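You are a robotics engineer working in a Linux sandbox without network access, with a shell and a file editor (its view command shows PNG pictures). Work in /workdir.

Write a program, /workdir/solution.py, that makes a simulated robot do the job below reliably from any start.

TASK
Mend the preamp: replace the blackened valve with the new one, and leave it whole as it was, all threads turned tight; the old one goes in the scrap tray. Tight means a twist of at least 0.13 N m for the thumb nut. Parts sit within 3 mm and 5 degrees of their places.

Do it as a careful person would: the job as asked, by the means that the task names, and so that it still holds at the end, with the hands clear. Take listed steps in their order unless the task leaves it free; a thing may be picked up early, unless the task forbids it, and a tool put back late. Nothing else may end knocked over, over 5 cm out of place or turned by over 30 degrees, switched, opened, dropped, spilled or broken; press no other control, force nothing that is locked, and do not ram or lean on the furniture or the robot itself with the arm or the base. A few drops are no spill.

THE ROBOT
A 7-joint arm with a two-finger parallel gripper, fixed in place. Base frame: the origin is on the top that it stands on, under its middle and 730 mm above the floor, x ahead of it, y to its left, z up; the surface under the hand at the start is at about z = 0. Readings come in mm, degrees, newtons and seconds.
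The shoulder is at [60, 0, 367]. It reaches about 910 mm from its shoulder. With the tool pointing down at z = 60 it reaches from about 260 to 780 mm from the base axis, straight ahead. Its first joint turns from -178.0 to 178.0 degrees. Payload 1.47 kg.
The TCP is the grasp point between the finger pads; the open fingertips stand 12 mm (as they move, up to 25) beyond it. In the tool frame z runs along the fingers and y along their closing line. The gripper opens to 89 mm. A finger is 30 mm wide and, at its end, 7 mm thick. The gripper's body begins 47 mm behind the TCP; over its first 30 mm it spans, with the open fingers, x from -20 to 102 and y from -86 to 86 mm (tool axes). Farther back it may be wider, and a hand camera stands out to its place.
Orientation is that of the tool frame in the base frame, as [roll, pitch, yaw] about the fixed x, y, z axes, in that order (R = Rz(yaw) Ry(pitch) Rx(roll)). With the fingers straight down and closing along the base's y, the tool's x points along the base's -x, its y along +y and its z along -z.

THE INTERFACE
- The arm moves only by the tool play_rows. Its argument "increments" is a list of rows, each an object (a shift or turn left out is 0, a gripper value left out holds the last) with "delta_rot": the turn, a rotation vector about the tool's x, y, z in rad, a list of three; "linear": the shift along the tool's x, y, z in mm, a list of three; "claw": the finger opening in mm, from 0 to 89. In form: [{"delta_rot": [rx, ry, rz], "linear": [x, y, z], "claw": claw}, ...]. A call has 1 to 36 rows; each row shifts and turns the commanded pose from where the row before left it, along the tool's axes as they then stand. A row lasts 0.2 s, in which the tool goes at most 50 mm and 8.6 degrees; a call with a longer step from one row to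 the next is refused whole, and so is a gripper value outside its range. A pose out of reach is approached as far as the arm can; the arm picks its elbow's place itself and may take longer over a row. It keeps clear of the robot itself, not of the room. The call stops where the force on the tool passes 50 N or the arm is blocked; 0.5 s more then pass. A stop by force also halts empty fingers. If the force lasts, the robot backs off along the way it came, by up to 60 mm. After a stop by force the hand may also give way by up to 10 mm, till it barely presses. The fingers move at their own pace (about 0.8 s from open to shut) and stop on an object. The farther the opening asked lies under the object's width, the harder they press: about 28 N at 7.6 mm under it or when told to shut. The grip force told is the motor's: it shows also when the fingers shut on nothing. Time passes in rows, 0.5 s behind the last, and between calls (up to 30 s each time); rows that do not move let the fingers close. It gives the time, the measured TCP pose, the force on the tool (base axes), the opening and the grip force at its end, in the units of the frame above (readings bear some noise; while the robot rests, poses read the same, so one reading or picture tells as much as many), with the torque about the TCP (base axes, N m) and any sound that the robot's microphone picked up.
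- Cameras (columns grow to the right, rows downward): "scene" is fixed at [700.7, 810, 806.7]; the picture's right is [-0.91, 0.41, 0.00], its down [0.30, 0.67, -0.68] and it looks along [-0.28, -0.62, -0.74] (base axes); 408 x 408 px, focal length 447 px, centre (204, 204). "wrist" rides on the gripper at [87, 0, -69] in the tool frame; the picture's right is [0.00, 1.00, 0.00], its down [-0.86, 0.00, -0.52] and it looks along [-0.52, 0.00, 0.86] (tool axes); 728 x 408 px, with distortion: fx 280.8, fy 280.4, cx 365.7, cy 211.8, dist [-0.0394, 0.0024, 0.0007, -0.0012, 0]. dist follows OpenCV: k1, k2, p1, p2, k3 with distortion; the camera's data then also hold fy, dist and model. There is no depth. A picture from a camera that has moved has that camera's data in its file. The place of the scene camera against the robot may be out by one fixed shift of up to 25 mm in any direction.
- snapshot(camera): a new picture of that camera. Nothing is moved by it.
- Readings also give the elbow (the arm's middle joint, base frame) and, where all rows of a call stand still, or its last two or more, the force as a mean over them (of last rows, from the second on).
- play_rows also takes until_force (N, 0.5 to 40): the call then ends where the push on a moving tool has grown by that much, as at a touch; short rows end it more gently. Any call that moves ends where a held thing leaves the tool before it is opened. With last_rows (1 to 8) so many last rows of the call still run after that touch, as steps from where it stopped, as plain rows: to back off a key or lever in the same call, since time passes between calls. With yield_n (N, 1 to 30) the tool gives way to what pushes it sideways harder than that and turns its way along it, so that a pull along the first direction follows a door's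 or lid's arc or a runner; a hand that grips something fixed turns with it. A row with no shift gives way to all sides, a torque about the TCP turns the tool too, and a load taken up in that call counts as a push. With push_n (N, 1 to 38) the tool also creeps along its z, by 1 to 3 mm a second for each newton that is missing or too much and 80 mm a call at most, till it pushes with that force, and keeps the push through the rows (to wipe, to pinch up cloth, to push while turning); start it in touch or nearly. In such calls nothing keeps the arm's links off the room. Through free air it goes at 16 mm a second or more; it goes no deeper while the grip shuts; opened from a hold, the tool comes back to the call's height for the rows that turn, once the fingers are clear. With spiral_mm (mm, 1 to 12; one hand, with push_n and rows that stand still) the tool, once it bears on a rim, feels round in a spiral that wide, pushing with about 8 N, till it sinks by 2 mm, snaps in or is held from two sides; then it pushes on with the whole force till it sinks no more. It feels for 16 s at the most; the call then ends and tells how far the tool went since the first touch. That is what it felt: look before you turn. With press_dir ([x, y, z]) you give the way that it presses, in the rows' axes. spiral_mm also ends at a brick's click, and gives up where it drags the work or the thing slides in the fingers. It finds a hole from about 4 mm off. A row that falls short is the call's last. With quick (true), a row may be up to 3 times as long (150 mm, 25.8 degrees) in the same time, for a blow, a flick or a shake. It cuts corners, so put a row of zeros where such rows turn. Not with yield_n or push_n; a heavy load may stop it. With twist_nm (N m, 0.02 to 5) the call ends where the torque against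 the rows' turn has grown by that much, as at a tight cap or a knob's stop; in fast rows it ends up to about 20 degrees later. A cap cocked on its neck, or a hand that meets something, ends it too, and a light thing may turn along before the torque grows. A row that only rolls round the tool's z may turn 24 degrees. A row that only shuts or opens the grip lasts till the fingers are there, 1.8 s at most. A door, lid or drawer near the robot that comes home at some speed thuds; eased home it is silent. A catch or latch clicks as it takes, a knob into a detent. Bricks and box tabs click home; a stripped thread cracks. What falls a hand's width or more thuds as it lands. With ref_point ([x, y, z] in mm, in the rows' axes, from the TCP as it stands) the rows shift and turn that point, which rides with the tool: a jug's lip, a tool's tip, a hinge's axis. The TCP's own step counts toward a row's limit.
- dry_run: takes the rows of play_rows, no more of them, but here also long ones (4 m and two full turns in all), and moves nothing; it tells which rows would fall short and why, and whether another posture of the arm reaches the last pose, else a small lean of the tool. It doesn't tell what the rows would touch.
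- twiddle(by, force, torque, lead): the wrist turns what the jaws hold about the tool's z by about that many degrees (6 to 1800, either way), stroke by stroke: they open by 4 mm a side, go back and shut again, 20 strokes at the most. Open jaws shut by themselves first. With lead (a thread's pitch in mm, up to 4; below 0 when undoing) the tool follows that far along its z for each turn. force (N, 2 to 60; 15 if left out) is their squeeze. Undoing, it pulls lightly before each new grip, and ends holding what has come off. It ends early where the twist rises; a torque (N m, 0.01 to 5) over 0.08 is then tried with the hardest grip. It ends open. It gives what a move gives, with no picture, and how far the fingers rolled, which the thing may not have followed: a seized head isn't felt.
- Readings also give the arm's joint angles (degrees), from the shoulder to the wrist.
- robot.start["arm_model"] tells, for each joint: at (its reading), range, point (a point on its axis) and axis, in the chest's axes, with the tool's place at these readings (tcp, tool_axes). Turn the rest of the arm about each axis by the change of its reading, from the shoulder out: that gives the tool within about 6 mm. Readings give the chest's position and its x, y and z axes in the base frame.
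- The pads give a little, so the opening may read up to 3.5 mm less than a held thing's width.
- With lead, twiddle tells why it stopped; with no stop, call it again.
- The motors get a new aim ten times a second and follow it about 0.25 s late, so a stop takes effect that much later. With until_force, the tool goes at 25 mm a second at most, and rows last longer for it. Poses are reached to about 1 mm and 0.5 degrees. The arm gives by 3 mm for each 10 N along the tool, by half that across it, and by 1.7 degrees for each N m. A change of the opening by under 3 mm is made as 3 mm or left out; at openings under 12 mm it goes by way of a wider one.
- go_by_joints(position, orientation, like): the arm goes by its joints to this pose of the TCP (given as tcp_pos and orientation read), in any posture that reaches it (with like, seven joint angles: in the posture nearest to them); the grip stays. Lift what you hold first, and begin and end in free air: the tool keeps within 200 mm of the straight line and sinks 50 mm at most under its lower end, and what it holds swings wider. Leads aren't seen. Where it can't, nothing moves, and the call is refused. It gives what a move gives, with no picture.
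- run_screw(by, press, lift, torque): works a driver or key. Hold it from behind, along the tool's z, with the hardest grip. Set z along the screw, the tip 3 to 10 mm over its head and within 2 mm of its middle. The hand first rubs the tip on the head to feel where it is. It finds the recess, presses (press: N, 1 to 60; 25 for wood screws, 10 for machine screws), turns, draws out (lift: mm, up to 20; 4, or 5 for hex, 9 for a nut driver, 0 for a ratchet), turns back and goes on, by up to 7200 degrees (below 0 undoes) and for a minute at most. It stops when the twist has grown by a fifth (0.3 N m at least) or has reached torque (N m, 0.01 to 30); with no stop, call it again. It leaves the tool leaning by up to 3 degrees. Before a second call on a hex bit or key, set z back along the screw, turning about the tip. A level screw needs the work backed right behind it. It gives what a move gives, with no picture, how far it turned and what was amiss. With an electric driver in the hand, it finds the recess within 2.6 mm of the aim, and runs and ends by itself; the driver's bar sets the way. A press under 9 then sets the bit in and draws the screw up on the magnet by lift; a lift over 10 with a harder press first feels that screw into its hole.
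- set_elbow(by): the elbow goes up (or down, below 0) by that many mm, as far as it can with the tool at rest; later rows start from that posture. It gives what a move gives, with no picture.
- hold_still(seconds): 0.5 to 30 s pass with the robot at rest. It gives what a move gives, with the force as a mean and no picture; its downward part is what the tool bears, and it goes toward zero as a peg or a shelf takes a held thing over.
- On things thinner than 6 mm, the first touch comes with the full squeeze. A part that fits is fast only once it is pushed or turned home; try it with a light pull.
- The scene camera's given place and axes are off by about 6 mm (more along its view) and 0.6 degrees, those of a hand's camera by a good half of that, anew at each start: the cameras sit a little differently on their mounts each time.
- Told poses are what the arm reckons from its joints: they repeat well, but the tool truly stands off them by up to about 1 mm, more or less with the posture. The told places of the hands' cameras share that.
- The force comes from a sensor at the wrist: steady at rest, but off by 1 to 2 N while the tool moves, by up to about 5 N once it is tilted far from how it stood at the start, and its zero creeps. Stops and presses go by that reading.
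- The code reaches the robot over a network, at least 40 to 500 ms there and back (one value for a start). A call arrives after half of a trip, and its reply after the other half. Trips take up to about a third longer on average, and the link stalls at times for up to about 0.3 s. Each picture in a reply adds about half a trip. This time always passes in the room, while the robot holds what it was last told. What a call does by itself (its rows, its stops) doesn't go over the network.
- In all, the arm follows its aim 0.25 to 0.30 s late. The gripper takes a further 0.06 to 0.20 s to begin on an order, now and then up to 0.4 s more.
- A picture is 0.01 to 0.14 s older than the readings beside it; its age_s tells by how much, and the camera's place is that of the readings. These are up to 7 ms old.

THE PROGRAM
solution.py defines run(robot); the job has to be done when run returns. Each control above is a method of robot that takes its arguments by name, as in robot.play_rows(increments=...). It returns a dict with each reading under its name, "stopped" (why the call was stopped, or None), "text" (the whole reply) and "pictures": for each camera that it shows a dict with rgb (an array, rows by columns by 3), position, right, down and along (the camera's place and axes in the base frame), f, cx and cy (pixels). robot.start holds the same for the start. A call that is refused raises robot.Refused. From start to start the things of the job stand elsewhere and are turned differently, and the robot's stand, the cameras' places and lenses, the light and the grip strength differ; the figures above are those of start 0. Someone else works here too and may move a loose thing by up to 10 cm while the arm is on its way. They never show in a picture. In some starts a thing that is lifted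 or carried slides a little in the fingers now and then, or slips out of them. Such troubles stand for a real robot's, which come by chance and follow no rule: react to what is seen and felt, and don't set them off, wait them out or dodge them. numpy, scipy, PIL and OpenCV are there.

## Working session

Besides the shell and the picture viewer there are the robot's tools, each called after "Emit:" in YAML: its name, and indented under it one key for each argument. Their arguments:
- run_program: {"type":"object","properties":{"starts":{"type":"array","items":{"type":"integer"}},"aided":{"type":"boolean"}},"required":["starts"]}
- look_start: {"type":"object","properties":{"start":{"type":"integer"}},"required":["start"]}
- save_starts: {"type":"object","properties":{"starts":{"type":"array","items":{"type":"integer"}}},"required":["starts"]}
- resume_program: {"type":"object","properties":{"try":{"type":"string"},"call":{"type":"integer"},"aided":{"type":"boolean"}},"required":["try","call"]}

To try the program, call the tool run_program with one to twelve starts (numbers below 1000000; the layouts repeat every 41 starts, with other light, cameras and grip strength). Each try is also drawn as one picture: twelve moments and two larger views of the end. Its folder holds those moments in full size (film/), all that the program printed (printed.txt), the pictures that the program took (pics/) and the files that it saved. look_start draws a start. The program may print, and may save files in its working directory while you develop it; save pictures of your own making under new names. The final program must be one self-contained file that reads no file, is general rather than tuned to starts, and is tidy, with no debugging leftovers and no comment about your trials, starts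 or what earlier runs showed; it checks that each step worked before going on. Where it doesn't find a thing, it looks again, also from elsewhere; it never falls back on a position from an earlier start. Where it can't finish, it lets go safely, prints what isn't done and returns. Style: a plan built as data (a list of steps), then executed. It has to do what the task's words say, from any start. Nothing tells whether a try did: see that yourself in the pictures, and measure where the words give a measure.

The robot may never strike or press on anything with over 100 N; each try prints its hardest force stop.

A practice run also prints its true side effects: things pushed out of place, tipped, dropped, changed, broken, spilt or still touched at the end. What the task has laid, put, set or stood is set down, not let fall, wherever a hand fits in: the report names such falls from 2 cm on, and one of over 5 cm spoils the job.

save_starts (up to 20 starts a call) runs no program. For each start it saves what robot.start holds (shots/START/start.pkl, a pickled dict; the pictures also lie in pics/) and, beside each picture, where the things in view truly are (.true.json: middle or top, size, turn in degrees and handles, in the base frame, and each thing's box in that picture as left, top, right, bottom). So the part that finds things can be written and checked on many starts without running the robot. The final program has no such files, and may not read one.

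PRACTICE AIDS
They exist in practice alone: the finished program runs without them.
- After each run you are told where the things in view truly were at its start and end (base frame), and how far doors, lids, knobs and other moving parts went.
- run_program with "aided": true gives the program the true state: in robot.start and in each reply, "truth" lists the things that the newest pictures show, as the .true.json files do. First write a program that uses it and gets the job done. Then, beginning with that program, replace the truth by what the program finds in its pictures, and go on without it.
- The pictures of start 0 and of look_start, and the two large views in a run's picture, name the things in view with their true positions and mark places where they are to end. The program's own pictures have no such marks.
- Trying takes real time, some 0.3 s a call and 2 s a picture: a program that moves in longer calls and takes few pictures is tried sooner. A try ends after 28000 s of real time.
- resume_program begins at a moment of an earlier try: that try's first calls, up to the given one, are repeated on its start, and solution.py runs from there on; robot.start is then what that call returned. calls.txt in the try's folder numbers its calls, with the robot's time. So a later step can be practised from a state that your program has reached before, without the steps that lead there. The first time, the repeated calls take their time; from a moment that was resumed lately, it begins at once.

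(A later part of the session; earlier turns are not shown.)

```bash
cd /workdir && cat src/12_things.py src/14_ground.py src/16_bench.py
```

```text
# ------------------------------------------------------------------ the parts

# The preamp's frame lies on the bench midway between its studs, with y toward its back.
STUD, SOCKET = 82.0, 30.0
DECK, SOCKET_TOP, GUARD_TOP, STUD_TOP = 33.0, 36.0, 105.4, 115.0
GUARD_HEIGHT, NUT_HEIGHT, PITCH = 10.1, 13.0, 0.8
PIN, BASE_HEIGHT, BASE_RADIUS, VALVE_TOP = 12.0, 19.0, 14.85, 62.0
TRAY_FLOOR, TRAY_RIM = 4.0, 25.0


def nut_model():
    """A thumb nut, from the middle of its underside."""
    return (Model().ring(0, 0, NUT_HEIGHT, 9.45).ring(0, 0, 0.1, 9.45).ring(0, 0, NUT_HEIGHT, 2.57, 10)
            .drum(0, 0, 0, NUT_HEIGHT, 9.45).outline(0, 0, 0, NUT_HEIGHT, 9.45, 4))


def guard_model():
    """The guard, from the middle of its top."""
    model = Model().oblong(-96, 96, -22, 22, 0, 6).box(-96, 96, -22, 22, -GUARD_HEIGHT, 0)
    for side in (-1, 1):
        model.line((-96, 22 * side, -GUARD_HEIGHT), (96, 22 * side, -GUARD_HEIGHT), 6)
        for x in (11 * side, 33 * side, 55 * side):
            model.oblong(x - 2.5, x + 2.5, -13, 13, 0, 5)
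    return model


def valve_model():
    """A valve, from the middle of its base's underside, with z toward its top and its stripe at -y."""
    return (Model().ring(0, 0, 0, BASE_RADIUS, 40).ring(0, 0, BASE_HEIGHT, BASE_RADIUS, 24)
            .drum(0, 0, 0, BASE_HEIGHT, BASE_RADIUS).drum(0, 0, BASE_HEIGHT, 56, 13.8)
            .outline(0, 0, 0, BASE_HEIGHT, BASE_RADIUS, 10).outline(0, 0, 23, 46, 13.8, 6))


def tray_model():
    """The scrap tray, from the middle of its underside."""
    model = Model().box(-42, 42, -64, 64, 0, TRAY_FLOOR - 2)
    for side in (-1, 1):
        model.line((45 * side, -56, TRAY_RIM), (45 * side, 56, TRAY_RIM))
        model.line((-34, 67.5 * side, TRAY_RIM), (34, 67.5 * side, TRAY_RIM))
        model.box(*sorted(side * vec(41, 46)), -68, 68, 0, TRAY_RIM)
        model.box(-46, 46, *sorted(side * vec(63, 68)), 0, TRAY_RIM)
    return model


def stud_model():
    """A stud that stands out of the guard, from the middle of its top."""
    return Model().ring(0, 0, 0, 2.5, 14).outline(0, 0, GUARD_TOP - STUD_TOP, 0, 2.5, 7)


def preamp_model(guard=False, nuts=(), empty=()):
    """The preamp with or without its guard; nuts and empty sockets are named by their sides."""
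    model = Model().oblong(-98, 98, -37, 73, DECK, 6).box(-98, 98, -37, 73, 0, DECK)
    model.box(-39, 39, 40, 71, DECK, 75)
    for side in (-1, 1):
        x = SOCKET * side
        model.oblong(x - 18, x + 18, -18, 18, SOCKET_TOP - 0.1)
        model.loop([(x, -18.7, DECK), (x - 3, -24.5, DECK), (x + 3, -24.5, DECK)], 3)
        model.drum(STUD * side, 0, DECK, 103, 5.4).outline(STUD * side, 0, DECK, 103, 5.4, 8)
        if side in empty:
            model.oblong(x - 11, x + 11, -11, 11, SOCKET_TOP)
            for across in (-5.75, 5.75):
                model.ring(x + across, -5.8, SOCKET_TOP, 2.0, 8).ring(x + across, 5.73, SOCKET_TOP, 1.5, 8)
        else:
            model.drum(x, 0, SOCKET_TOP, SOCKET_TOP + VALVE_TOP, 16)
        if side in nuts:
            model.add(nut_model(), vec(STUD * side, 0, GUARD_TOP))
    return model.add(guard_model(), UP * GUARD_TOP) if guard else model


# ------------------------------------------------------------ colour searches

# Hues (see View.hues) against those of the bench's wood: their middle and their spread.
MATERIALS = {
    "wood": ((0.0, -0.01, -0.15), (0.055, 0.065, 0.6)),
    "mat": ((-0.52, 0.02, -0.6), (0.22, 0.1, 0.6)),
    "cloth": ((-0.27, 0.32, -0.4), (0.1, 0.1, 0.4)),
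    "paper": ((-0.07, 0.14, -0.1), (0.06, 0.06, 0.5)),
    "beech": ((0.11, -0.13, -0.3), (0.07, 0.08, 0.6)),
    "cream": ((-0.05, 0.07, 0.0), (0.05, 0.06, 0.55)),
    "steel": ((-0.11, 0.22, -0.2), (0.07, 0.07, 0.35)),
    "black": ((-0.08, 0.2, -1.1), (0.13, 0.14, 0.55)),
    "red": ((0.8, 0.03, -1.0), (0.35, 0.2, 0.8)),
    "brass": ((0.1, -0.7, -0.1), (0.2, 0.35, 1.0)),
    "brown": ((0.13, 0.1, -1.2), (0.15, 0.13, 0.55)),
    "glass": ((-0.1, 0.14, -0.6), (0.16, 0.12, 0.8)),
}
BENCH = ("wood", "mat")


def green_pixels(view):
    """Where the green cutting mat shows, under any light."""
    red, blue, _ = view.hues.transpose(2, 0, 1)
    return ndimage.binary_opening((red < -0.17) & (blue < 0) & (view.clear > 0.5), iterations=2)


def wood_hues(views):
    """The hues of the bench's wood: the commonest near those that the mat's own suggest."""
    mat = np.vstack([view.hues[green_pixels(view)] for view in views])
    if len(mat) < 2000:
        return None
    hues = np.vstack([view.hues[view.clear > 0.5][::7] for view in views])
    wood = np.median(mat, 0) + (0.55, -0.03, 0.6)
    for _ in range(8):
        weight = np.exp(-(((hues - wood) / (0.04, 0.04, 0.2)) ** 2).sum(1)) + 1e-12
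        wood = weight @ hues / weight.sum()
    return wood


class Sight:
    """Some views together, read as materials."""

    def __init__(self, views, wood):
        self.views, self.wood, self.images = views, wood, {}

    def image(self, view, materials):
        """How much each pixel looks like one of the materials, beside whether it is clear."""
        if (id(view), materials) not in self.images:
            hues = view.hues - self.wood.astype(np.float32)
            far = np.min([(((hues - np.float32(MATERIALS[name][0])) / np.float32(MATERIALS[name][1])) ** 2).sum(2)
                          for name in materials], 0)
            self.images[id(view), materials] = np.dstack([view.clear / (1 + far ** 3), view.clear])
        return self.images[id(view), materials]

    def each(self, materials, points):
        """For each view and point: the likeness to the materials, and whether the point is in view."""
        both = np.array([view.sample(self.image(view, materials), view.project(points)) for view in self.views])
        return both[..., 0], both[..., 1]

    def share(self, materials, points):
        """The mean likeness over the views and over the points' last axis; low where little is in view."""
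        like, seen = self.each(materials, points)
        return like.sum((0, -1)) / np.maximum(seen.sum((0, -1)), 0.7 * points.shape[-2])

    def score(self, looks, places):
        """How well a thing's looks fit at each of some places (x, y, yaw), from 0 to 1."""
        cos, sin = np.cos(np.radians(places[:, 2:])), np.sin(np.radians(places[:, 2:]))
        total = 0
        for materials, weight, points in looks:
            x, y, z = points.T
            world = np.dstack([places[:, :1] + cos * x - sin * y, places[:, 1:2] + sin * x + cos * y, z + 0 * cos])
            share = self.share(materials, world)
            total = total + abs(weight) * np.log(0.05 + 0.95 * (share if weight > 0 else 1 - share))
        return np.exp(total / sum(abs(weight) for _, weight, _ in looks))

    def search(self, looks, spots, turns=36, count=4):
        """The best few places for a thing, as (score, pose), with its first patch on one of the spots."""
        materials, _, points = looks[0]
        anchor = points.mean(0)
        likeness = self.share(materials, spots[:, None] + grid((-3, 3), (-3, 3), anchor[2]))
        spots = spots[np.argsort(-likeness)[:min(500, (likeness > 0.15).sum())]]
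        if not len(spots):
            return []
        places = np.vstack([np.c_[(spots - turn("z", yaw) @ anchor)[:, :2], np.full(len(spots), yaw)]
                            for yaw in np.arange(turns) * 360 / turns])
        scores, found = self.score(looks, places), []
        steps = np.array(list(product((0, -1, 1), repeat=3)))
        while len(found) < count and scores.max() > 0.1:
            best = places[scores.argmax()]
            scores[scores.argmax()] = 0
            for size in (3, 3, 2, 2, 1, 1, 0.5):
                near = best + steps * size
                tried = self.score(looks, near)
                best = near[tried.argmax()]
            scores[np.linalg.norm(places[:, :2] - best[:2], axis=1) < 30] = 0
            found.append((float(tried.max()), flat_pose(best, best[2])))
        return sorted(found, key=lambda entry: -entry[0])


# A thing's looks are patches: their materials, their weight (below 0: anything else) and their points.

@dataclass(eq=False)
class Posture:
    """A way for a thing to lie: its looks in a level frame on the bench, and its own frame in that one."""
    looks: list
    offset: Pose
    slack: np.ndarray
    turns: int = 36
    floor: float = 0.0


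def preamp_posture(guard):
    looks = [(("steel",), 1, grid((-31, -10, 10, 31), (47, 55, 63), 73)),
             (("steel",), -0.7, border(46, 22, 73) + (0, 55, 0)),
             (("cream",), 1, grid((-91, -68, 68, 91), (42, 66), DECK)),
             (("cream",), 0.5, grid((-91, -62, 0, 62, 91), (-31,), DECK)),
             (("cream",), -0.5, border(112, 69, DECK / 2) + (0, 18, 0))]
    looks += [(("black",), 1, grid((-90, -66, -22, 22, 66, 90), (-17, 17), GUARD_TOP))] * guard
    return Posture(looks, Pose(0 * UP), NEAR_BENCH)


def lying_posture(z, ground):
    """A valve on its side, with the level frame's x from its base's underside toward its top."""
    looks = [(("brown",), 1.3, grid((4, 9.5, 15), (-9, 0, 9), z + 15)),
             (("glass", "black"), 1, grid((28, 37, 46, 54), (-4, 4), z + 15)),
             (("brown",), -0.5, grid((-10, 30, 40), (-9, 9), z + 15)),
             (ground, 1, border(50, 26, z + 8) + (25, 0, 0))]
    offset = Pose(UP * (z + 15), frame(vec(1, 0, -0.03), UP))
    return Posture(looks, offset, vec(0.5, 5, 5, 0.2, 0.01, 1e-4), floor=z)


TRAY_FLAT = Posture([(("red",), 1, grid((-30, 0, 30), (-50, -17, 17, 50), TRAY_FLOOR)),
                     (("red",), 1, border(41, 63, TRAY_RIM - 5)),
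                     (("red",), -1, border(51, 73, TRAY_RIM - 5))], Pose(0 * UP), ON_BENCH)
GUARD_FLAT = Posture([(("black",), 1, grid((-22, 0, 22), (-16, 0, 16), GUARD_HEIGHT)),
                      (("black",), 1, grid((-91, -68, -44, 44, 68, 91), (-18, 18), GUARD_HEIGHT)),
                      (BENCH, 1, border(106, 33, GUARD_HEIGHT / 2))], Pose(UP * GUARD_HEIGHT), NEAR_BENCH)
NUT_FLAT = Posture([(("brass",), 1, circle(6.2, NUT_HEIGHT, 8)),
                    (("brass",), -0.7, circle(15, NUT_HEIGHT - 3, 12)),
                    (BENCH, 0.5, circle(24, NUT_HEIGHT / 2, 12))], Pose(0 * UP), ROUND_ON_BENCH, 1)
STANDING = Posture([(("brown",), 1, circle(10, PIN + 2, 6)),
                    (("black", "glass"), 1, np.vstack([circle(5, PIN + z, 4) for z in (35, 50)])),
                    (BENCH, 0.5, circle(36, 35, 12))], Pose(UP * PIN), ROUND_ON_BENCH, 1)
LYING, SCRAPPED = lying_posture(0, BENCH), lying_posture(TRAY_FLOOR, ("red",))


def stripe_angle(views, pose):
    """By how much a valve is turned from a pose, told by the pale stripe on its base; None if that isn't seen."""
    angles = np.arange(0, 360, 1.0)
    outward = np.array([heading(angle - 90) for angle in angles])
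    best, contrast = None, 0.35
    for view in views:
        points = pose(outward[:, None] * BASE_RADIUS + np.arange(4, 15, 2)[:, None] * UP)
        light = np.log(view.colours(points).mean(2) + 6).mean(1)
        facing = outward @ unit(pose.local(view.camera.p) * (1, 1, 0))
        band = (light - np.maximum(np.roll(light, 16), np.roll(light, -16))) * (facing > 0.3)
        peak = band.argmax()
        if band[peak] * facing[peak] > contrast:
            near = peak + np.arange(-14, 15)
            weight = np.maximum(light[near % 360] - (light[peak] - 0.7 * band[peak]), 0)
            best, contrast = wrap(float(near @ weight / weight.sum())), band[peak] * facing[peak]
    return best


# ------------------------------------------------------------------ the bench

class Ground:
    """A map of the bench: where it is bare, and how high whatever else stands on it may be."""

    CELL, SIZE = 5.0, 440
    LEVELS = (0, 25, 55, 80, 110, 140, 170, 200, 235, 275)

    def __init__(self, sight, things):
        axis = (np.arange(self.SIZE) - self.SIZE / 2) * self.CELL
        self.cells = grid(axis, axis, 0)
        like = {name: self.mapped(sight.each((name,), self.cells)[0] > 0.4).any(0)
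                for name in ("wood", "mat", "cloth", "beech", "paper")}
        seen = self.mapped(sight.each(("wood",), self.cells)[1] > 0.5)
        hidden = self.mapped(np.array([self.hidden(view, things) for view in sight.views]))
        bare = like["wood"] | like["mat"] | like["cloth"]
        clutter = ndimage.binary_opening(~bare & ((seen & ~hidden).any(0) | ~seen.any(0)), np.ones((3, 3)))
        bulky = ndimage.binary_opening(clutter & ~like["beech"], np.ones((6, 6)))
        stand = self.mapped((np.abs(self.cells[:, 0] + 12) < 190) & (np.abs(self.cells[:, 1]) < 178))
        self.heights = np.max([25.0 * clutter, 55.0 * bulky, 110.0 * stand], 0)

        # Leaflets lean back from a side of the mat.  The floor looks like the bench's wood,
        # so the bench is only taken to reach as far out from a side as things stand on it.
        mat = self.cells[self.largest(like["mat"]).ravel()]
        middle, (length, width), angle = cv2.minAreaRect(mat[:, :2].astype(np.float32))
        feet = np.vstack([mat] + [pose(model.skin(60)) for model, pose in things])
        self.on_bench = np.ones_like(bare)
        for quarter, (ahead, aside) in enumerate([(length, width), (width, length)] * 2):
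            side = flat_pose(middle, angle + 90 * quarter) @ Pose(vec(ahead / 2, 0, 0))
            beyond, along, _ = self.mapped(side.local(self.cells).T)
            abreast = np.abs(along) < aside / 2 + 15
            self.on_bench &= beyond < side.local(feet)[:, 0].max() + 20
            if (like["paper"] & clutter)[abreast & (np.abs(beyond - 150) < 150)].mean() > 0.25:
                foot = min((d for d in range(-80, 0, 5) if clutter[abreast & (np.abs(beyond - d) < 5)].mean() > 0.45),
                           default=0)
                slope = np.clip(1.45 * (beyond - foot) + 10, 0, 270)
                self.heights = np.maximum(self.heights, (abreast | clutter) * slope)
        self.gaps = np.array([self.distances(self.heights > level) for level in self.LEVELS[:-1]])
        surface = ndimage.binary_closing(like["wood"] | like["mat"], np.ones((3, 3)))
        self.room = self.distances(~(surface & self.on_bench & (self.heights == 0)))

    def mapped(self, values):
        return values.reshape(*values.shape[:-1], self.SIZE, self.SIZE)

    def index(self, points):
        index = np.round(points[..., :2] / self.CELL + self.SIZE / 2).astype(int).clip(0, self.SIZE - 1)
        return index[..., 0], index[..., 1]

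    def distances(self, region):
        """For each cell, how far it lies from a region."""
        return cv2.distanceTransform((~region).astype(np.uint8), cv2.DIST_L2, 5).clip(0, 1e3) * self.CELL

    def hidden(self, view, things):
        """Which cells the view can't see for the things."""
        hidden = np.zeros(len(self.cells), bool)
        for model, pose in things:
            near = np.linalg.norm(self.cells - pose.p, axis=1) < 350
            hidden[near] |= model.hides(pose.local(view.camera.p), pose.local(self.cells[near]), grow=10)
        return hidden

    @staticmethod
    def largest(region):
        """The largest piece of a region, with its thin lines filled in."""
        solid = ndimage.binary_closing(ndimage.binary_opening(region, np.ones((3, 3))), iterations=2)
        labels, count = ndimage.label(solid)
        if not count:
            raise Failed("the mat is not to be seen")
        return labels == 1 + np.bincount(labels.ravel())[1:].argmax()

    def distance(self, points):
        """How far each point lies from whatever stands on the bench."""
        index = self.index(points)
        return np.min([np.hypot(gaps[index], np.maximum(points[..., 2] - top, 0))
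                       for gaps, top in zip(self.gaps, self.LEVELS[1:])], 0)

    def room_at(self, points):
        """How far the bare bench stretches round each point."""
        return self.room[self.index(points)]


@dataclass(eq=False)
class Part:
    """A thing of the job.  It is fitted at its home in the preamp, held, or loose at its pose."""
    name: str
    model: Model
    postures: list
    width: float = 0.0
    home: Pose = None
    fitted: bool = False
    pose: Pose = None
    posture: Posture = None
    undone: float = 0.0

    @property
    def place(self):
        """The level frame in which a loose thing lies."""
        level = self.pose @ self.posture.offset.inv()
        return flat_pose(level.p, level.yaw, self.posture.floor)


class Bench:
    """What is known of the things on the bench and in the hand."""

    def __init__(self):
        self.preamp = Part("preamp", None, [])
        self.tray = Part("scrap tray", tray_model(), [TRAY_FLAT])
        self.guard = Part("guard", guard_model(), [GUARD_FLAT], 44, Pose(UP * GUARD_TOP), True)
        self.nuts = [Part(f"{name} thumb nut", nut_model(), [NUT_FLAT], 19, Pose(vec(x, 0, GUARD_TOP)), True)
                     for name, x in (("left", -STUD), ("right", STUD))]
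        self.old = Part("blackened valve", valve_model(), [LYING, STANDING, SCRAPPED], 27.6, None, True)
        self.new = Part("new valve", valve_model(), [LYING, STANDING], 27.6)
        self.parts = [self.preamp, self.tray, self.guard, *self.nuts, self.old, self.new]
        self.held = self.grasp = self.wood = self.ground = None
        self.set_fitted(self.guard, True)

    def set_fitted(self, part, fitted):
        """Note that a part is in the preamp or out of it, which changes the preamp's shape."""
        part.fitted = fitted
        empty = [] if self.old.fitted or self.new.fitted else [np.sign(self.old.home.p[0])]
        self.preamp.model = preamp_model(self.guard.fitted, [np.sign(n.home.p[0]) for n in self.nuts if n.fitted], empty)
        self.preamp.postures = [preamp_posture(self.guard.fitted)]

    def home(self, part):
        """Where a part sits when it is fitted."""
        return flat_pose(self.preamp.pose(part.home.p), self.preamp.pose.yaw, self.preamp.pose(part.home.p)[2])

    def loose(self):
        return [part for part in self.parts if not part.fitted and part is not self.held]

    def things(self, but=()):
        return [(part.model, part.pose) for part in self.loose() if part.pose is not None and part not in but]

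    def distance(self, points, but=()):
        """How far points lie from all obstacles but some parts."""
        return np.min([self.ground.distance(points)] +
                      [model.distance(pose.local(points)) for model, pose in self.things(but)], 0)

    def spot(self, part, sight, spots, close):
        """Look for a loose part at some spots, and tell whether it is there.  Close views must show its edges."""
        found = []
        twins = [other.pose.p for other in self.loose() if other is not part and other.width == part.width > 0]
        for posture in part.postures:
            for score, place in sight.search(posture.looks, spots, posture.turns):
                if score > 0.5 and all(np.linalg.norm((twin - place.p)[:2]) > 25 for twin in twins):
                    moved = 0 if part.pose is None else min(np.linalg.norm((part.pose.p - place.p)[:2]), 100)
                    found.append((score - moved / 1000, posture, place))
        for _, posture, place in sorted(found, key=lambda entry: -entry[0]):
            if part in (self.guard, self.tray) and part.pose and place.R[:, 0] @ part.pose.R[:, 0] < 0:
                place = place @ flat_pose(0 * UP, 180)
            pose = place @ posture.offset
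            if close:
                guesses = [place @ flat_pose((x, y), yaw) @ posture.offset
                           for y, x, yaw in product((0, 3, -3), (0, 4, -4), (0, 6, -6) if posture.turns > 1 else (0,))]
                pose, match = best_fit(sight.views, part.model, guesses, posture.slack)
                if match < 0.55:
                    continue
            part.pose, part.posture = pose, posture
            return True
        return False

    def confirm(self, part, view):
        """Bring a loose part's pose up to date from a close view; tell whether it is still near there."""
        if part is self.preamp:
            pose, match = fit([view], part.model, part.place, NEAR_BENCH, (6, 4, 3, 2, 2, 1.5))
            if match > 0.6:
                part.pose = pose
                return True
        around = np.arange(-140, 141, 4)
        return self.spot(part, Sight([view], self.wood), grid(around, around, 0) + part.pose.p * (1, 1, 0), True)
```

```bash
cd /workdir && cat src/20_arm.py src/30_hand.py
```

```text
# ----------------------------------------------------------------------- arm

class Chain:
    """The arm's kinematics, for many poses at once, with the elbow kept upright."""

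    DRIVEN = [0, 1, 3, 4, 5, 6]
    LEVER, WRIST, EASY_REACH = 300.0, 240.0, 700.0

    def __init__(self, start):
        model = start["arm_model"]
        chest = Pose(vec(*start["chest position"]), np.array(start["chest axes"]).T)
        self.at = np.array(model["at"])
        self.low, self.high = np.array(model["range"]).T
        self.points, self.axes = chest(model["point"]), unit(np.array(model["axis"]) @ chest.R.T)
        self.tool = chest @ Pose(vec(*model["tcp"]), np.array(model["tool_axes"]).T)
        self.shoulder, self.foot = self.points[1], self.points[1] * (1, 1, 0)

    def forward(self, joints):
        """The tool's places, its axes and the Jacobians at these joint angles."""
        R, shift = np.tile(np.eye(3), (len(joints), 1, 1)), np.zeros((len(joints), 3))
        axes, points = [], []
        for axis, point, angle in zip(self.axes, self.points, np.radians(joints - self.at).T):
            axes.append(R @ axis)
            points.append(R @ point + shift)
            swing = turn_by(axes[-1] * angle[:, None])
            R, shift = swing @ R, np.einsum("nij,nj->ni", swing, shift - points[-1]) + points[-1]
        p = R @ self.tool.p + shift
        columns = [np.hstack([np.cross(a, p - b), a * self.LEVER]) for a, b in zip(axes, points)]
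        return p, R @ self.tool.R, np.stack(columns, -1)

    def descend(self, p, R, joints):
        """Damped Newton steps from these joint angles toward the poses."""
        joints = np.array(joints, float)
        for _ in range(30):
            at, axes, jacobian = self.forward(joints)
            twist = Rotation.from_matrix(R @ axes.transpose(0, 2, 1)).as_rotvec()
            miss = np.hstack([p - at, twist * self.LEVER])
            J = jacobian[:, :, self.DRIVEN]
            step = np.linalg.solve(J.transpose(0, 2, 1) @ J + 20 * np.eye(6),
                                   np.einsum("nij,ni->nj", J, miss)[..., None])[..., 0]
            joints[:, self.DRIVEN] += np.degrees(step / np.maximum(np.abs(step).max(1, keepdims=True) / 0.4, 1))
        joints[:, [4, 6]] = wrap(joints[:, [4, 6]])
        room = np.minimum(joints - self.low, self.high - joints).min(1)
        agility = np.linalg.svd(J, compute_uv=False)[:, -1]
        ease = np.min([room / 25, agility / 60, (joints[:, 1] + 60) / 30], 0).clip(0, 1)
        return joints, np.where(np.linalg.norm(miss, axis=1) < 0.5, ease, 0)

    def solve(self, poses):
        """Joint angles for each pose and their ease, from 0 (out of reach) to 1."""
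        p, R = np.array([pose.p for pose in poses]), np.array([pose.R for pose in poses])
        wrist = p - self.WRIST * R[:, :, 2] - self.shoulder
        seed = np.tile(vec(0, 10, 0, 100, 0, 60, 0), (len(poses), 1))
        seed[:, 0] = np.degrees(np.arctan2(wrist[:, 1], wrist[:, 0]))
        spare = self.forward(seed)[1].transpose(0, 2, 1) @ R
        seed[:, 6] = np.degrees(np.arctan2(spare[:, 1, 0] - spare[:, 0, 1], spare[:, 0, 0] + spare[:, 1, 1]))
        return self.descend(p, R, seed)

    def overhead(self, pose, height):
        """The pose raised to a height, and drawn in as far as that needs."""
        pose = pose.raised(max(height - pose.p[2], 0))
        wrist = pose.backed(self.WRIST).p - self.shoulder
        excess = np.hypot(*wrist[:2]) - np.sqrt(max(self.EASY_REACH ** 2 - wrist[2] ** 2, 0))
        return pose.shifted(-heading(azimuth(wrist)) * max(excess, 0))

    def radius(self, p):
        return np.linalg.norm((p - self.shoulder)[..., :2], axis=-1)

    def bearing(self, p):
        return azimuth(p - self.shoulder)


class Arm:
    """The robot's controls, with a record of the pose that it was last told to take."""

    def __init__(self, robot):
        self.robot, self.chain = robot, Chain(robot.start)
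        self.note(robot.start)
        self.aim = self.pose
        self.mount = np.zeros(6)
        self.camera = self.pose.inv() @ View(robot.start["pictures"]["wrist"]).told

    def note(self, reply):
        self.pose = Pose(vec(*reply["tcp_pos"]),
                         Rotation.from_euler("xyz", reply["orientation"], degrees=True).as_matrix())
        self.joints, self.force = vec(*reply["joint angles"]), vec(*reply["wrist_force"])
        self.gap, self.text, self.stopped = reply["finger_gap"], reply["text"], reply["stopped"]
        self.lost = "left the" in (self.stopped or "")

    def play(self, rows, end, **options):
        """Play rows that lead to a pose; tell whether they got there."""
        for first in range(0, len(rows), 36):
            self.note(self.robot.play_rows(increments=rows[first:first + 36], **options))
            if self.stopped:
                self.aim = self.pose
                return False
        self.aim = end
        return True

    def move(self, *goals, step=40.0, claw=None, rest=0, **options):
        """Go in straight lines through some poses; tell whether nothing stopped the arm."""
        rows, here = [], self.aim
        for goal in goals:
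            shift, twist = goal.p - here.p, turn_between(here.R, goal.R)
            count = int(max(np.linalg.norm(shift) / step, np.linalg.norm(twist) / np.radians(8))) + 1
            for i in range(count):
                axes = here.R @ turn_by(twist * i / count)
                rows.append({"linear": (shift @ axes / count).tolist(), "delta_rot": (twist / count).tolist()})
            here = goal
        if claw is not None:
            rows[0]["claw"] = float(claw)
        return self.play(rows + [{}] * rest, here, **options)

    def go(self, *goals, **options):
        """A move through free air."""
        if not self.move(*goals, **options):
            raise Failed(f"the arm was stopped on its way: {self.stopped}")

    def touch(self, goal, force=3.0, step=2.0):
        """Go gently toward a pose; tell whether something was met on the way."""
        start, way = self.aim, unit(goal.p - self.aim.p)
        if self.move(goal, step=step, until_force=force):
            return False
        self.aim = Pose(start.p + way * ((self.pose.p - start.p) @ way), goal.R)
        return True

    def roll(self, degrees, advance=0.0, before=(), after=(), **options):
        """Roll about the tool's axis while advancing along it, between some rows that stand still."""
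        count = int(abs(degrees) / 23.5) + 1
        row = {"linear": [0, 0, advance / count], "delta_rot": [0, 0, float(np.radians(degrees)) / count]}
        end = self.aim.nudged(vec(0, 0, advance, 0, 0, np.radians(degrees)))
        return self.play([*before, *[row] * count, *after], end, **options)

    def grip(self, opening):
        self.play([{"claw": float(opening)}], self.aim)

    def twiddle(self, degrees, torque):
        """Turn a nut on by up to some degrees; tell whether the twist rose to the torque."""
        self.note(self.robot.twiddle(by=degrees, torque=torque, lead=PITCH, force=30))
        self.aim = self.pose
        return "rose to the torque" in self.text

    def swing(self, goal, joints):
        """Go to a pose by the joints."""
        try:
            self.note(self.robot.go_by_joints(
                position=goal.p.tolist(), like=joints.tolist(),
                orientation=Rotation.from_matrix(goal.R).as_euler("xyz", degrees=True).tolist()))
        except self.robot.Refused as refusal:
            raise Failed(f"the arm can't get there: {refusal}") from refusal
        self.aim = self.pose if self.stopped else goal
        if self.stopped:
            raise Failed(f"the arm was stopped on its way: {self.stopped}")

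    def look(self):
        view = View(self.robot.snapshot(camera="wrist")["pictures"]["wrist"], self.mount)
        view.tool = view.told @ self.camera.inv()
        view.blinds.append((hand_model(self.gap), view.tool))
        return view


# ------------------------------------------------------------------- handling

HOVER, CRUISE = 45.0, 230.0
AROUND = np.arange(0, 360, 15.0)


class Handler:
    """Looking, travelling, picking up and setting down."""

    def __init__(self, robot):
        self.arm, self.bench = Arm(robot), Bench()
        self.chain = self.arm.chain
        self.bearing = self.mat_bearing(View(robot.start["pictures"]["scene"]))

    # Looking

    def look(self):
        view = self.arm.look()
        if self.bench.held:
            view.blinds.append((self.bench.held.model, view.tool @ self.bench.grasp))
        return view

    def mat_bearing(self, view):
        """The bearing of the cutting mat, round which the job lies; None if the view doesn't show it."""
        points = view.at_height(np.argwhere(green_pixels(view))[:, ::-1], 0.0)
        points = points[self.chain.radius(points) < 950]
        return self.chain.bearing(np.median(points, 0)) if len(points) > 1000 else None

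    def view_from_above(self, bearing, radius, lean, height=390):
        pose = Pose(self.chain.foot + heading(bearing) * radius + UP * height, downward(bearing, lean))
        self.arm.swing(pose, self.chain.solve([pose])[0][0])
        return self.look()

    def survey(self):
        """Find all loose things and map the bench, from as many places as that takes."""
        arm, bench = self.arm, self.bench
        arm.go(self.chain.overhead(arm.aim, 330), claw=None if bench.held else 0)
        start = self.chain.bearing(arm.aim.p)
        for offset in (0, -60, 60, -120, 120):
            if self.bearing is None:
                self.bearing = self.mat_bearing(self.view_from_above(np.clip(start + offset, -170, 170), 430, 30))
        if self.bearing is None:
            raise Failed("the cutting mat is not to be seen")
        span = np.arange(-1000, 1000, 6)
        spots = grid(span, span, 0)
        spots = spots[(np.abs(self.chain.radius(spots) - 570) < 380) &
                      (unit(spots - self.chain.foot) @ heading(self.bearing + 5) > 0.25)]
        views, missing = [], bench.loose()
        for places in (((25, 420, 30), (5, 570, 20), (-15, 420, 30)),
                       ((-10, 640, 25, 330), (25, 640, 25, 330), (45, 430, 15), (5, 380, 5))):
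            views += [self.view_from_above(self.bearing + offset, *place) for offset, *place in places]
            bench.wood = wood_hues(views)
            if bench.wood is None:
                continue
            sight = Sight(views, bench.wood)
            missing = [part for part in missing if not bench.spot(part, sight, spots, False)]
            if not missing:
                bench.ground = Ground(sight, bench.things())
                return
        self.bearing = None if bench.wood is None else self.bearing
        raise Failed("can't find the " + ", the ".join(part.name for part in missing))

    def inspect(self, part):
        """Look down on a loose part, past whatever is held, and bring its pose up to date."""
        azimuths = azimuth(self.arm.aim.R[:, 0]) + np.array([0, 30, -30, 60, -60, 90, -90, 135, -135, 180])
        over = vec(*part.pose.p[:2], CRUISE)
        poses = [self.chain.overhead(Pose(over - 60 * heading(angle), downward(angle)), CRUISE) for angle in azimuths]
        costs = self.rate(poses, self.arm.gap, self.load(), way=0 * UP) + 0.1 * np.arange(len(poses))
        self.travel(poses[costs.argmin()])
        if not self.bench.confirm(part, self.look()):
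            raise Failed(f"the {part.name} isn't where it was")

    def check_grasp(self, view):
        """Bring the held part's place in the jaws up to date; it may have slid or swung."""
        bench = self.bench
        slips = sorted(product((0, 4, -4, 8, -8), (0, 4, -4, 8, -8), (0, 7, -7)), key=np.linalg.norm)
        guesses = [view.tool @ Pose(vec(x, 0, z + 15), turn("y", swing)) @ bench.grasp.raised(-15) for x, z, swing in slips]
        pose, match = best_fit([view], bench.held.model, guesses, IN_JAWS, view.tool.R)
        if match < 0.5:
            raise Failed(f"the {bench.held.name} doesn't sit well in the jaws")
        bench.grasp = view.tool.inv() @ pose

    def check_held(self):
        """Make sure that what should be in the jaws still is."""
        part = self.bench.held
        if part and (self.arm.gap < part.width - 6 or self.arm.lost):
            part.pose, self.bench.held = self.arm.pose @ self.bench.grasp, None
            raise Failed(f"the {part.name} slipped out of the jaws")

    # Travelling

    def clearance(self, poses, gap, load=None, but=()):
        """For each tool pose, how far the hand and its load (points in the tool frame) are from obstacles."""
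        hand = hand_skin(gap)
        skin = hand if load is None else np.vstack([hand, load])
        points = np.array([pose(skin) for pose in poses])
        return np.minimum(self.bench.distance(points, but).min(1), 10 * points[:, :len(hand), 2].min(1))

    def rate(self, poses, gap, load=None, but=(), way=None):
        """What it costs to come down to each tool pose: much near obstacles and limits, endless beyond them."""
        ease = self.chain.solve(poses)[1]
        costs, able = np.full(len(poses), np.inf), np.flatnonzero(ease > 0.08)
        if len(able):
            near = [poses[i] for i in able]
            hover = [pose.backed(HOVER) if way is None else pose.shifted(way) for pose in near]
            high = [self.chain.overhead(pose, CRUISE) for pose in hover]
            between = [Pose((a.p + b.p) / 2, a.R) for a, b in zip(hover, high)]
            room = np.min([self.clearance(stage, gap, load, but) for stage in (near, hover, between, high)], 0)
            ease = np.min([ease[able], self.chain.solve(hover)[1], self.chain.solve(high)[1]], 0)
            cost = 3 * np.maximum(1 - room / 22, 0) ** 2 + 3 * np.maximum(1 - ease / 0.6, 0) ** 2
            costs[able] = np.where((room > 3) & (ease > 0.08), cost, np.inf)
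        return costs

    def load(self):
        return self.bench.grasp(self.bench.held.model.skin(15)) if self.bench.held else None

    def travel(self, goal, claw=None):
        """Go to a pose by way of a height at which nothing is in the way."""
        arm, chain = self.arm, self.chain
        gap = max(arm.gap, claw or 0)
        for height in (CRUISE - 50, CRUISE, 310, 390):
            start, end = chain.overhead(arm.aim, height), chain.overhead(goal, height)
            first = chain.descend(start.p[None], start.R[None], arm.joints[None])[0][0]
            last = chain.solve([end])[0][0]
            places, axes, _ = chain.forward(np.linspace(first, last, 24))
            if self.clearance(list(map(Pose, places, axes)), gap, self.load()).min() > 30:
                break
        if start.p[2] > arm.aim.p[2]:
            self.go(start)
        try:
            arm.swing(end, last)
        finally:
            self.check_held()
        if claw or np.linalg.norm(goal.p - end.p) > 0:
            self.go(goal, claw=claw)

    def go(self, *goals, **options):
        try:
            self.arm.go(*goals, **options)
        finally:
            self.check_held()

    def touch(self, goal, force=3.0, step=2.0):
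        touched = self.arm.touch(goal, force, step)
        self.check_held()
        return touched

    # Picking up

    def approach(self, part, grips, opening, also=0):
        """Hover over the best of some grips on a part, and return it; None if none of them will do.

        grips are (cost, tool pose) in the part's level frame, or in its home if it is fitted.
        The part is looked at from there, and followed if it isn't where it was.
        """
        bench = self.bench
        watched = bench.preamp if part.fitted else part

        def frame_now():
            return bench.home(part) if part.fitted else part.place

        for _ in range(4):
            before, posture = frame_now(), part.posture
            poses = [before @ grip for _, grip in grips]
            costs = np.array([cost for cost, _ in grips]) + self.rate(poses, opening, but=[watched]) + also
            if np.isinf(costs.min()):
                return None
            grip = grips[costs.argmin()][1]
            self.travel((before @ grip).backed(HOVER), claw=opening)
            if not bench.confirm(watched, self.look()):
                raise Failed(f"the {watched.name} isn't where it was")
            after = frame_now()
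            if part.posture is not posture:
                raise Failed(f"the {part.name} doesn't lie as it did")
            if np.linalg.norm(after.p - before.p) < 12 and abs(wrap(after.yaw - before.yaw)) < 10:
                return after @ grip
        raise Failed(f"the {part.name} keeps moving")

    def come_down(self, part, grip):
        """Go from a hover to the grip on a part."""
        self.go(grip.backed(HOVER - 12))
        if self.touch(grip, force=6, step=4):
            self.go(grip.backed(HOVER))
            raise Failed(f"the fingers met something at the {part.name}")

    def shut_on(self, part):
        self.arm.grip(0)
        if not -5 < self.arm.gap - part.width < 3.5:
            raise Failed(f"the jaws missed the {part.name}")

    def close_on(self, part, grip):
        self.come_down(part, grip)
        self.shut_on(part)

    def hold(self, part, pose):
        """Note that a part, which was at a pose, is now held, centred and squared by the jaws."""
        grasp = self.arm.pose.inv() @ pose
        axis = grasp.R[:, 2]
        waist = grasp.p + axis * ((vec(0, 0, 15) - grasp.p) @ axis)
        square = frame(axis * (1, 0, 1), grasp.R[:, 0]) @ grasp.R.T
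        self.bench.held = part
        self.bench.grasp = Pose(waist * (1, 0, 1) + square @ (grasp.p - waist), square @ grasp.R)
        self.bench.set_fitted(part, False)

    def pick_up(self, part, grips, opening, also=0):
        """Pick up a loose part; tell whether any of the grips would do."""
        grip = self.approach(part, grips, opening, also)
        if grip is None:
            return False
        self.close_on(part, grip)
        self.hold(part, part.pose)
        self.go(grip.raised(10), step=5)
        self.go(grip.backed(HOVER))
        return True

    # Setting down

    def resting(self, spot, axes, floor=0.0):
        """The tool pose with these axes at which the held part just rests on a floor, with its middle over a spot."""
        load = self.load() @ axes.T
        middle = (load.min(0) + load.max(0)) / 2
        return Pose(vec(spot[0] - middle[0], spot[1] - middle[1], floor - load[:, 2].min()), axes)

    def free_places(self, turns, opening, count=250):
        """Some tool poses, each with one of these axes, that set the held part on roomy bare bench, and their costs."""
        bench = self.bench
        span = np.arange(-900, 900, 15)
        spots = grid(span, span, 0)
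        spots = spots[(bench.ground.room_at(spots) > 20) & (np.abs(self.chain.radius(spots) - 490) < 180)]
        fingers = grid((-15, 15), (-opening / 2 - 8, opening / 2 + 8), 20)
        options = []
        for axes in turns:
            over = self.resting(0 * UP, axes)
            feet = spots[:, None] + over(np.vstack([self.load()[::3], fingers])) * (1, 1, 0) + UP * 5
            room = np.minimum(bench.ground.room_at(feet), bench.distance(feet)).min(1)
            costs = 4 * np.maximum(1 - room / 40, 0) ** 2 + np.linalg.norm(spots - bench.preamp.pose.p, axis=1) / 1000
            if bench.new in bench.loose():
                costs += np.maximum(1 - np.linalg.norm(feet - bench.new.pose.p, axis=2).min(1) / 130, 0)
            options += [(costs[i], over.shifted(spots[i])) for i in np.argsort(costs)[:count // len(turns)] if room[i] > 6]
        poses = [pose for _, pose in options]
        if not poses:
            raise Failed(f"there is no room to set the {bench.held.name} down")
        return poses, np.array([cost for cost, _ in options]) + self.rate(poses, opening, self.load(), way=UP * HOVER)

    def set_down(self, goal, opening, posture):
        """Lower the held part from above a tool pose till it rests, and let go of it."""
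        arm, bench = self.arm, self.bench
        if self.touch(goal.raised(9), force=5, step=5) or not self.touch(goal.raised(-9)):
            self.go(goal.raised(HOVER))
            raise Failed(f"the {bench.held.name} doesn't come to rest where it should")
        self.go(arm.aim.raised(0.5))
        part, bench.held = bench.held, None
        part.pose, part.posture = arm.pose @ bench.grasp, posture
        arm.grip(opening)
        arm.go(arm.aim.backed(HOVER), step=15)

    def park(self, turns, opening, posture, wish=None):
        """Set the held part on the bare bench.  wish rates the poses that the part would be left at."""
        bench = self.bench
        poses, costs = self.free_places(turns, opening)
        if wish:
            costs += wish([pose @ bench.grasp for pose in poses])
        if np.isinf(costs.min()):
            raise Failed(f"there is no room to set the {bench.held.name} down")
        goal = poses[costs.argmin()]
        self.travel(goal.raised(HOVER))
        view = self.look()
        like, seen = Sight([view], bench.wood).each(BENCH, goal(self.load()) * (1, 1, 0))
        if (seen - like).sum() > 0.4 * seen.sum() + 3:
            raise Failed(f"the place for the {bench.held.name} isn't free")
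        self.set_down(goal, opening, posture)
```

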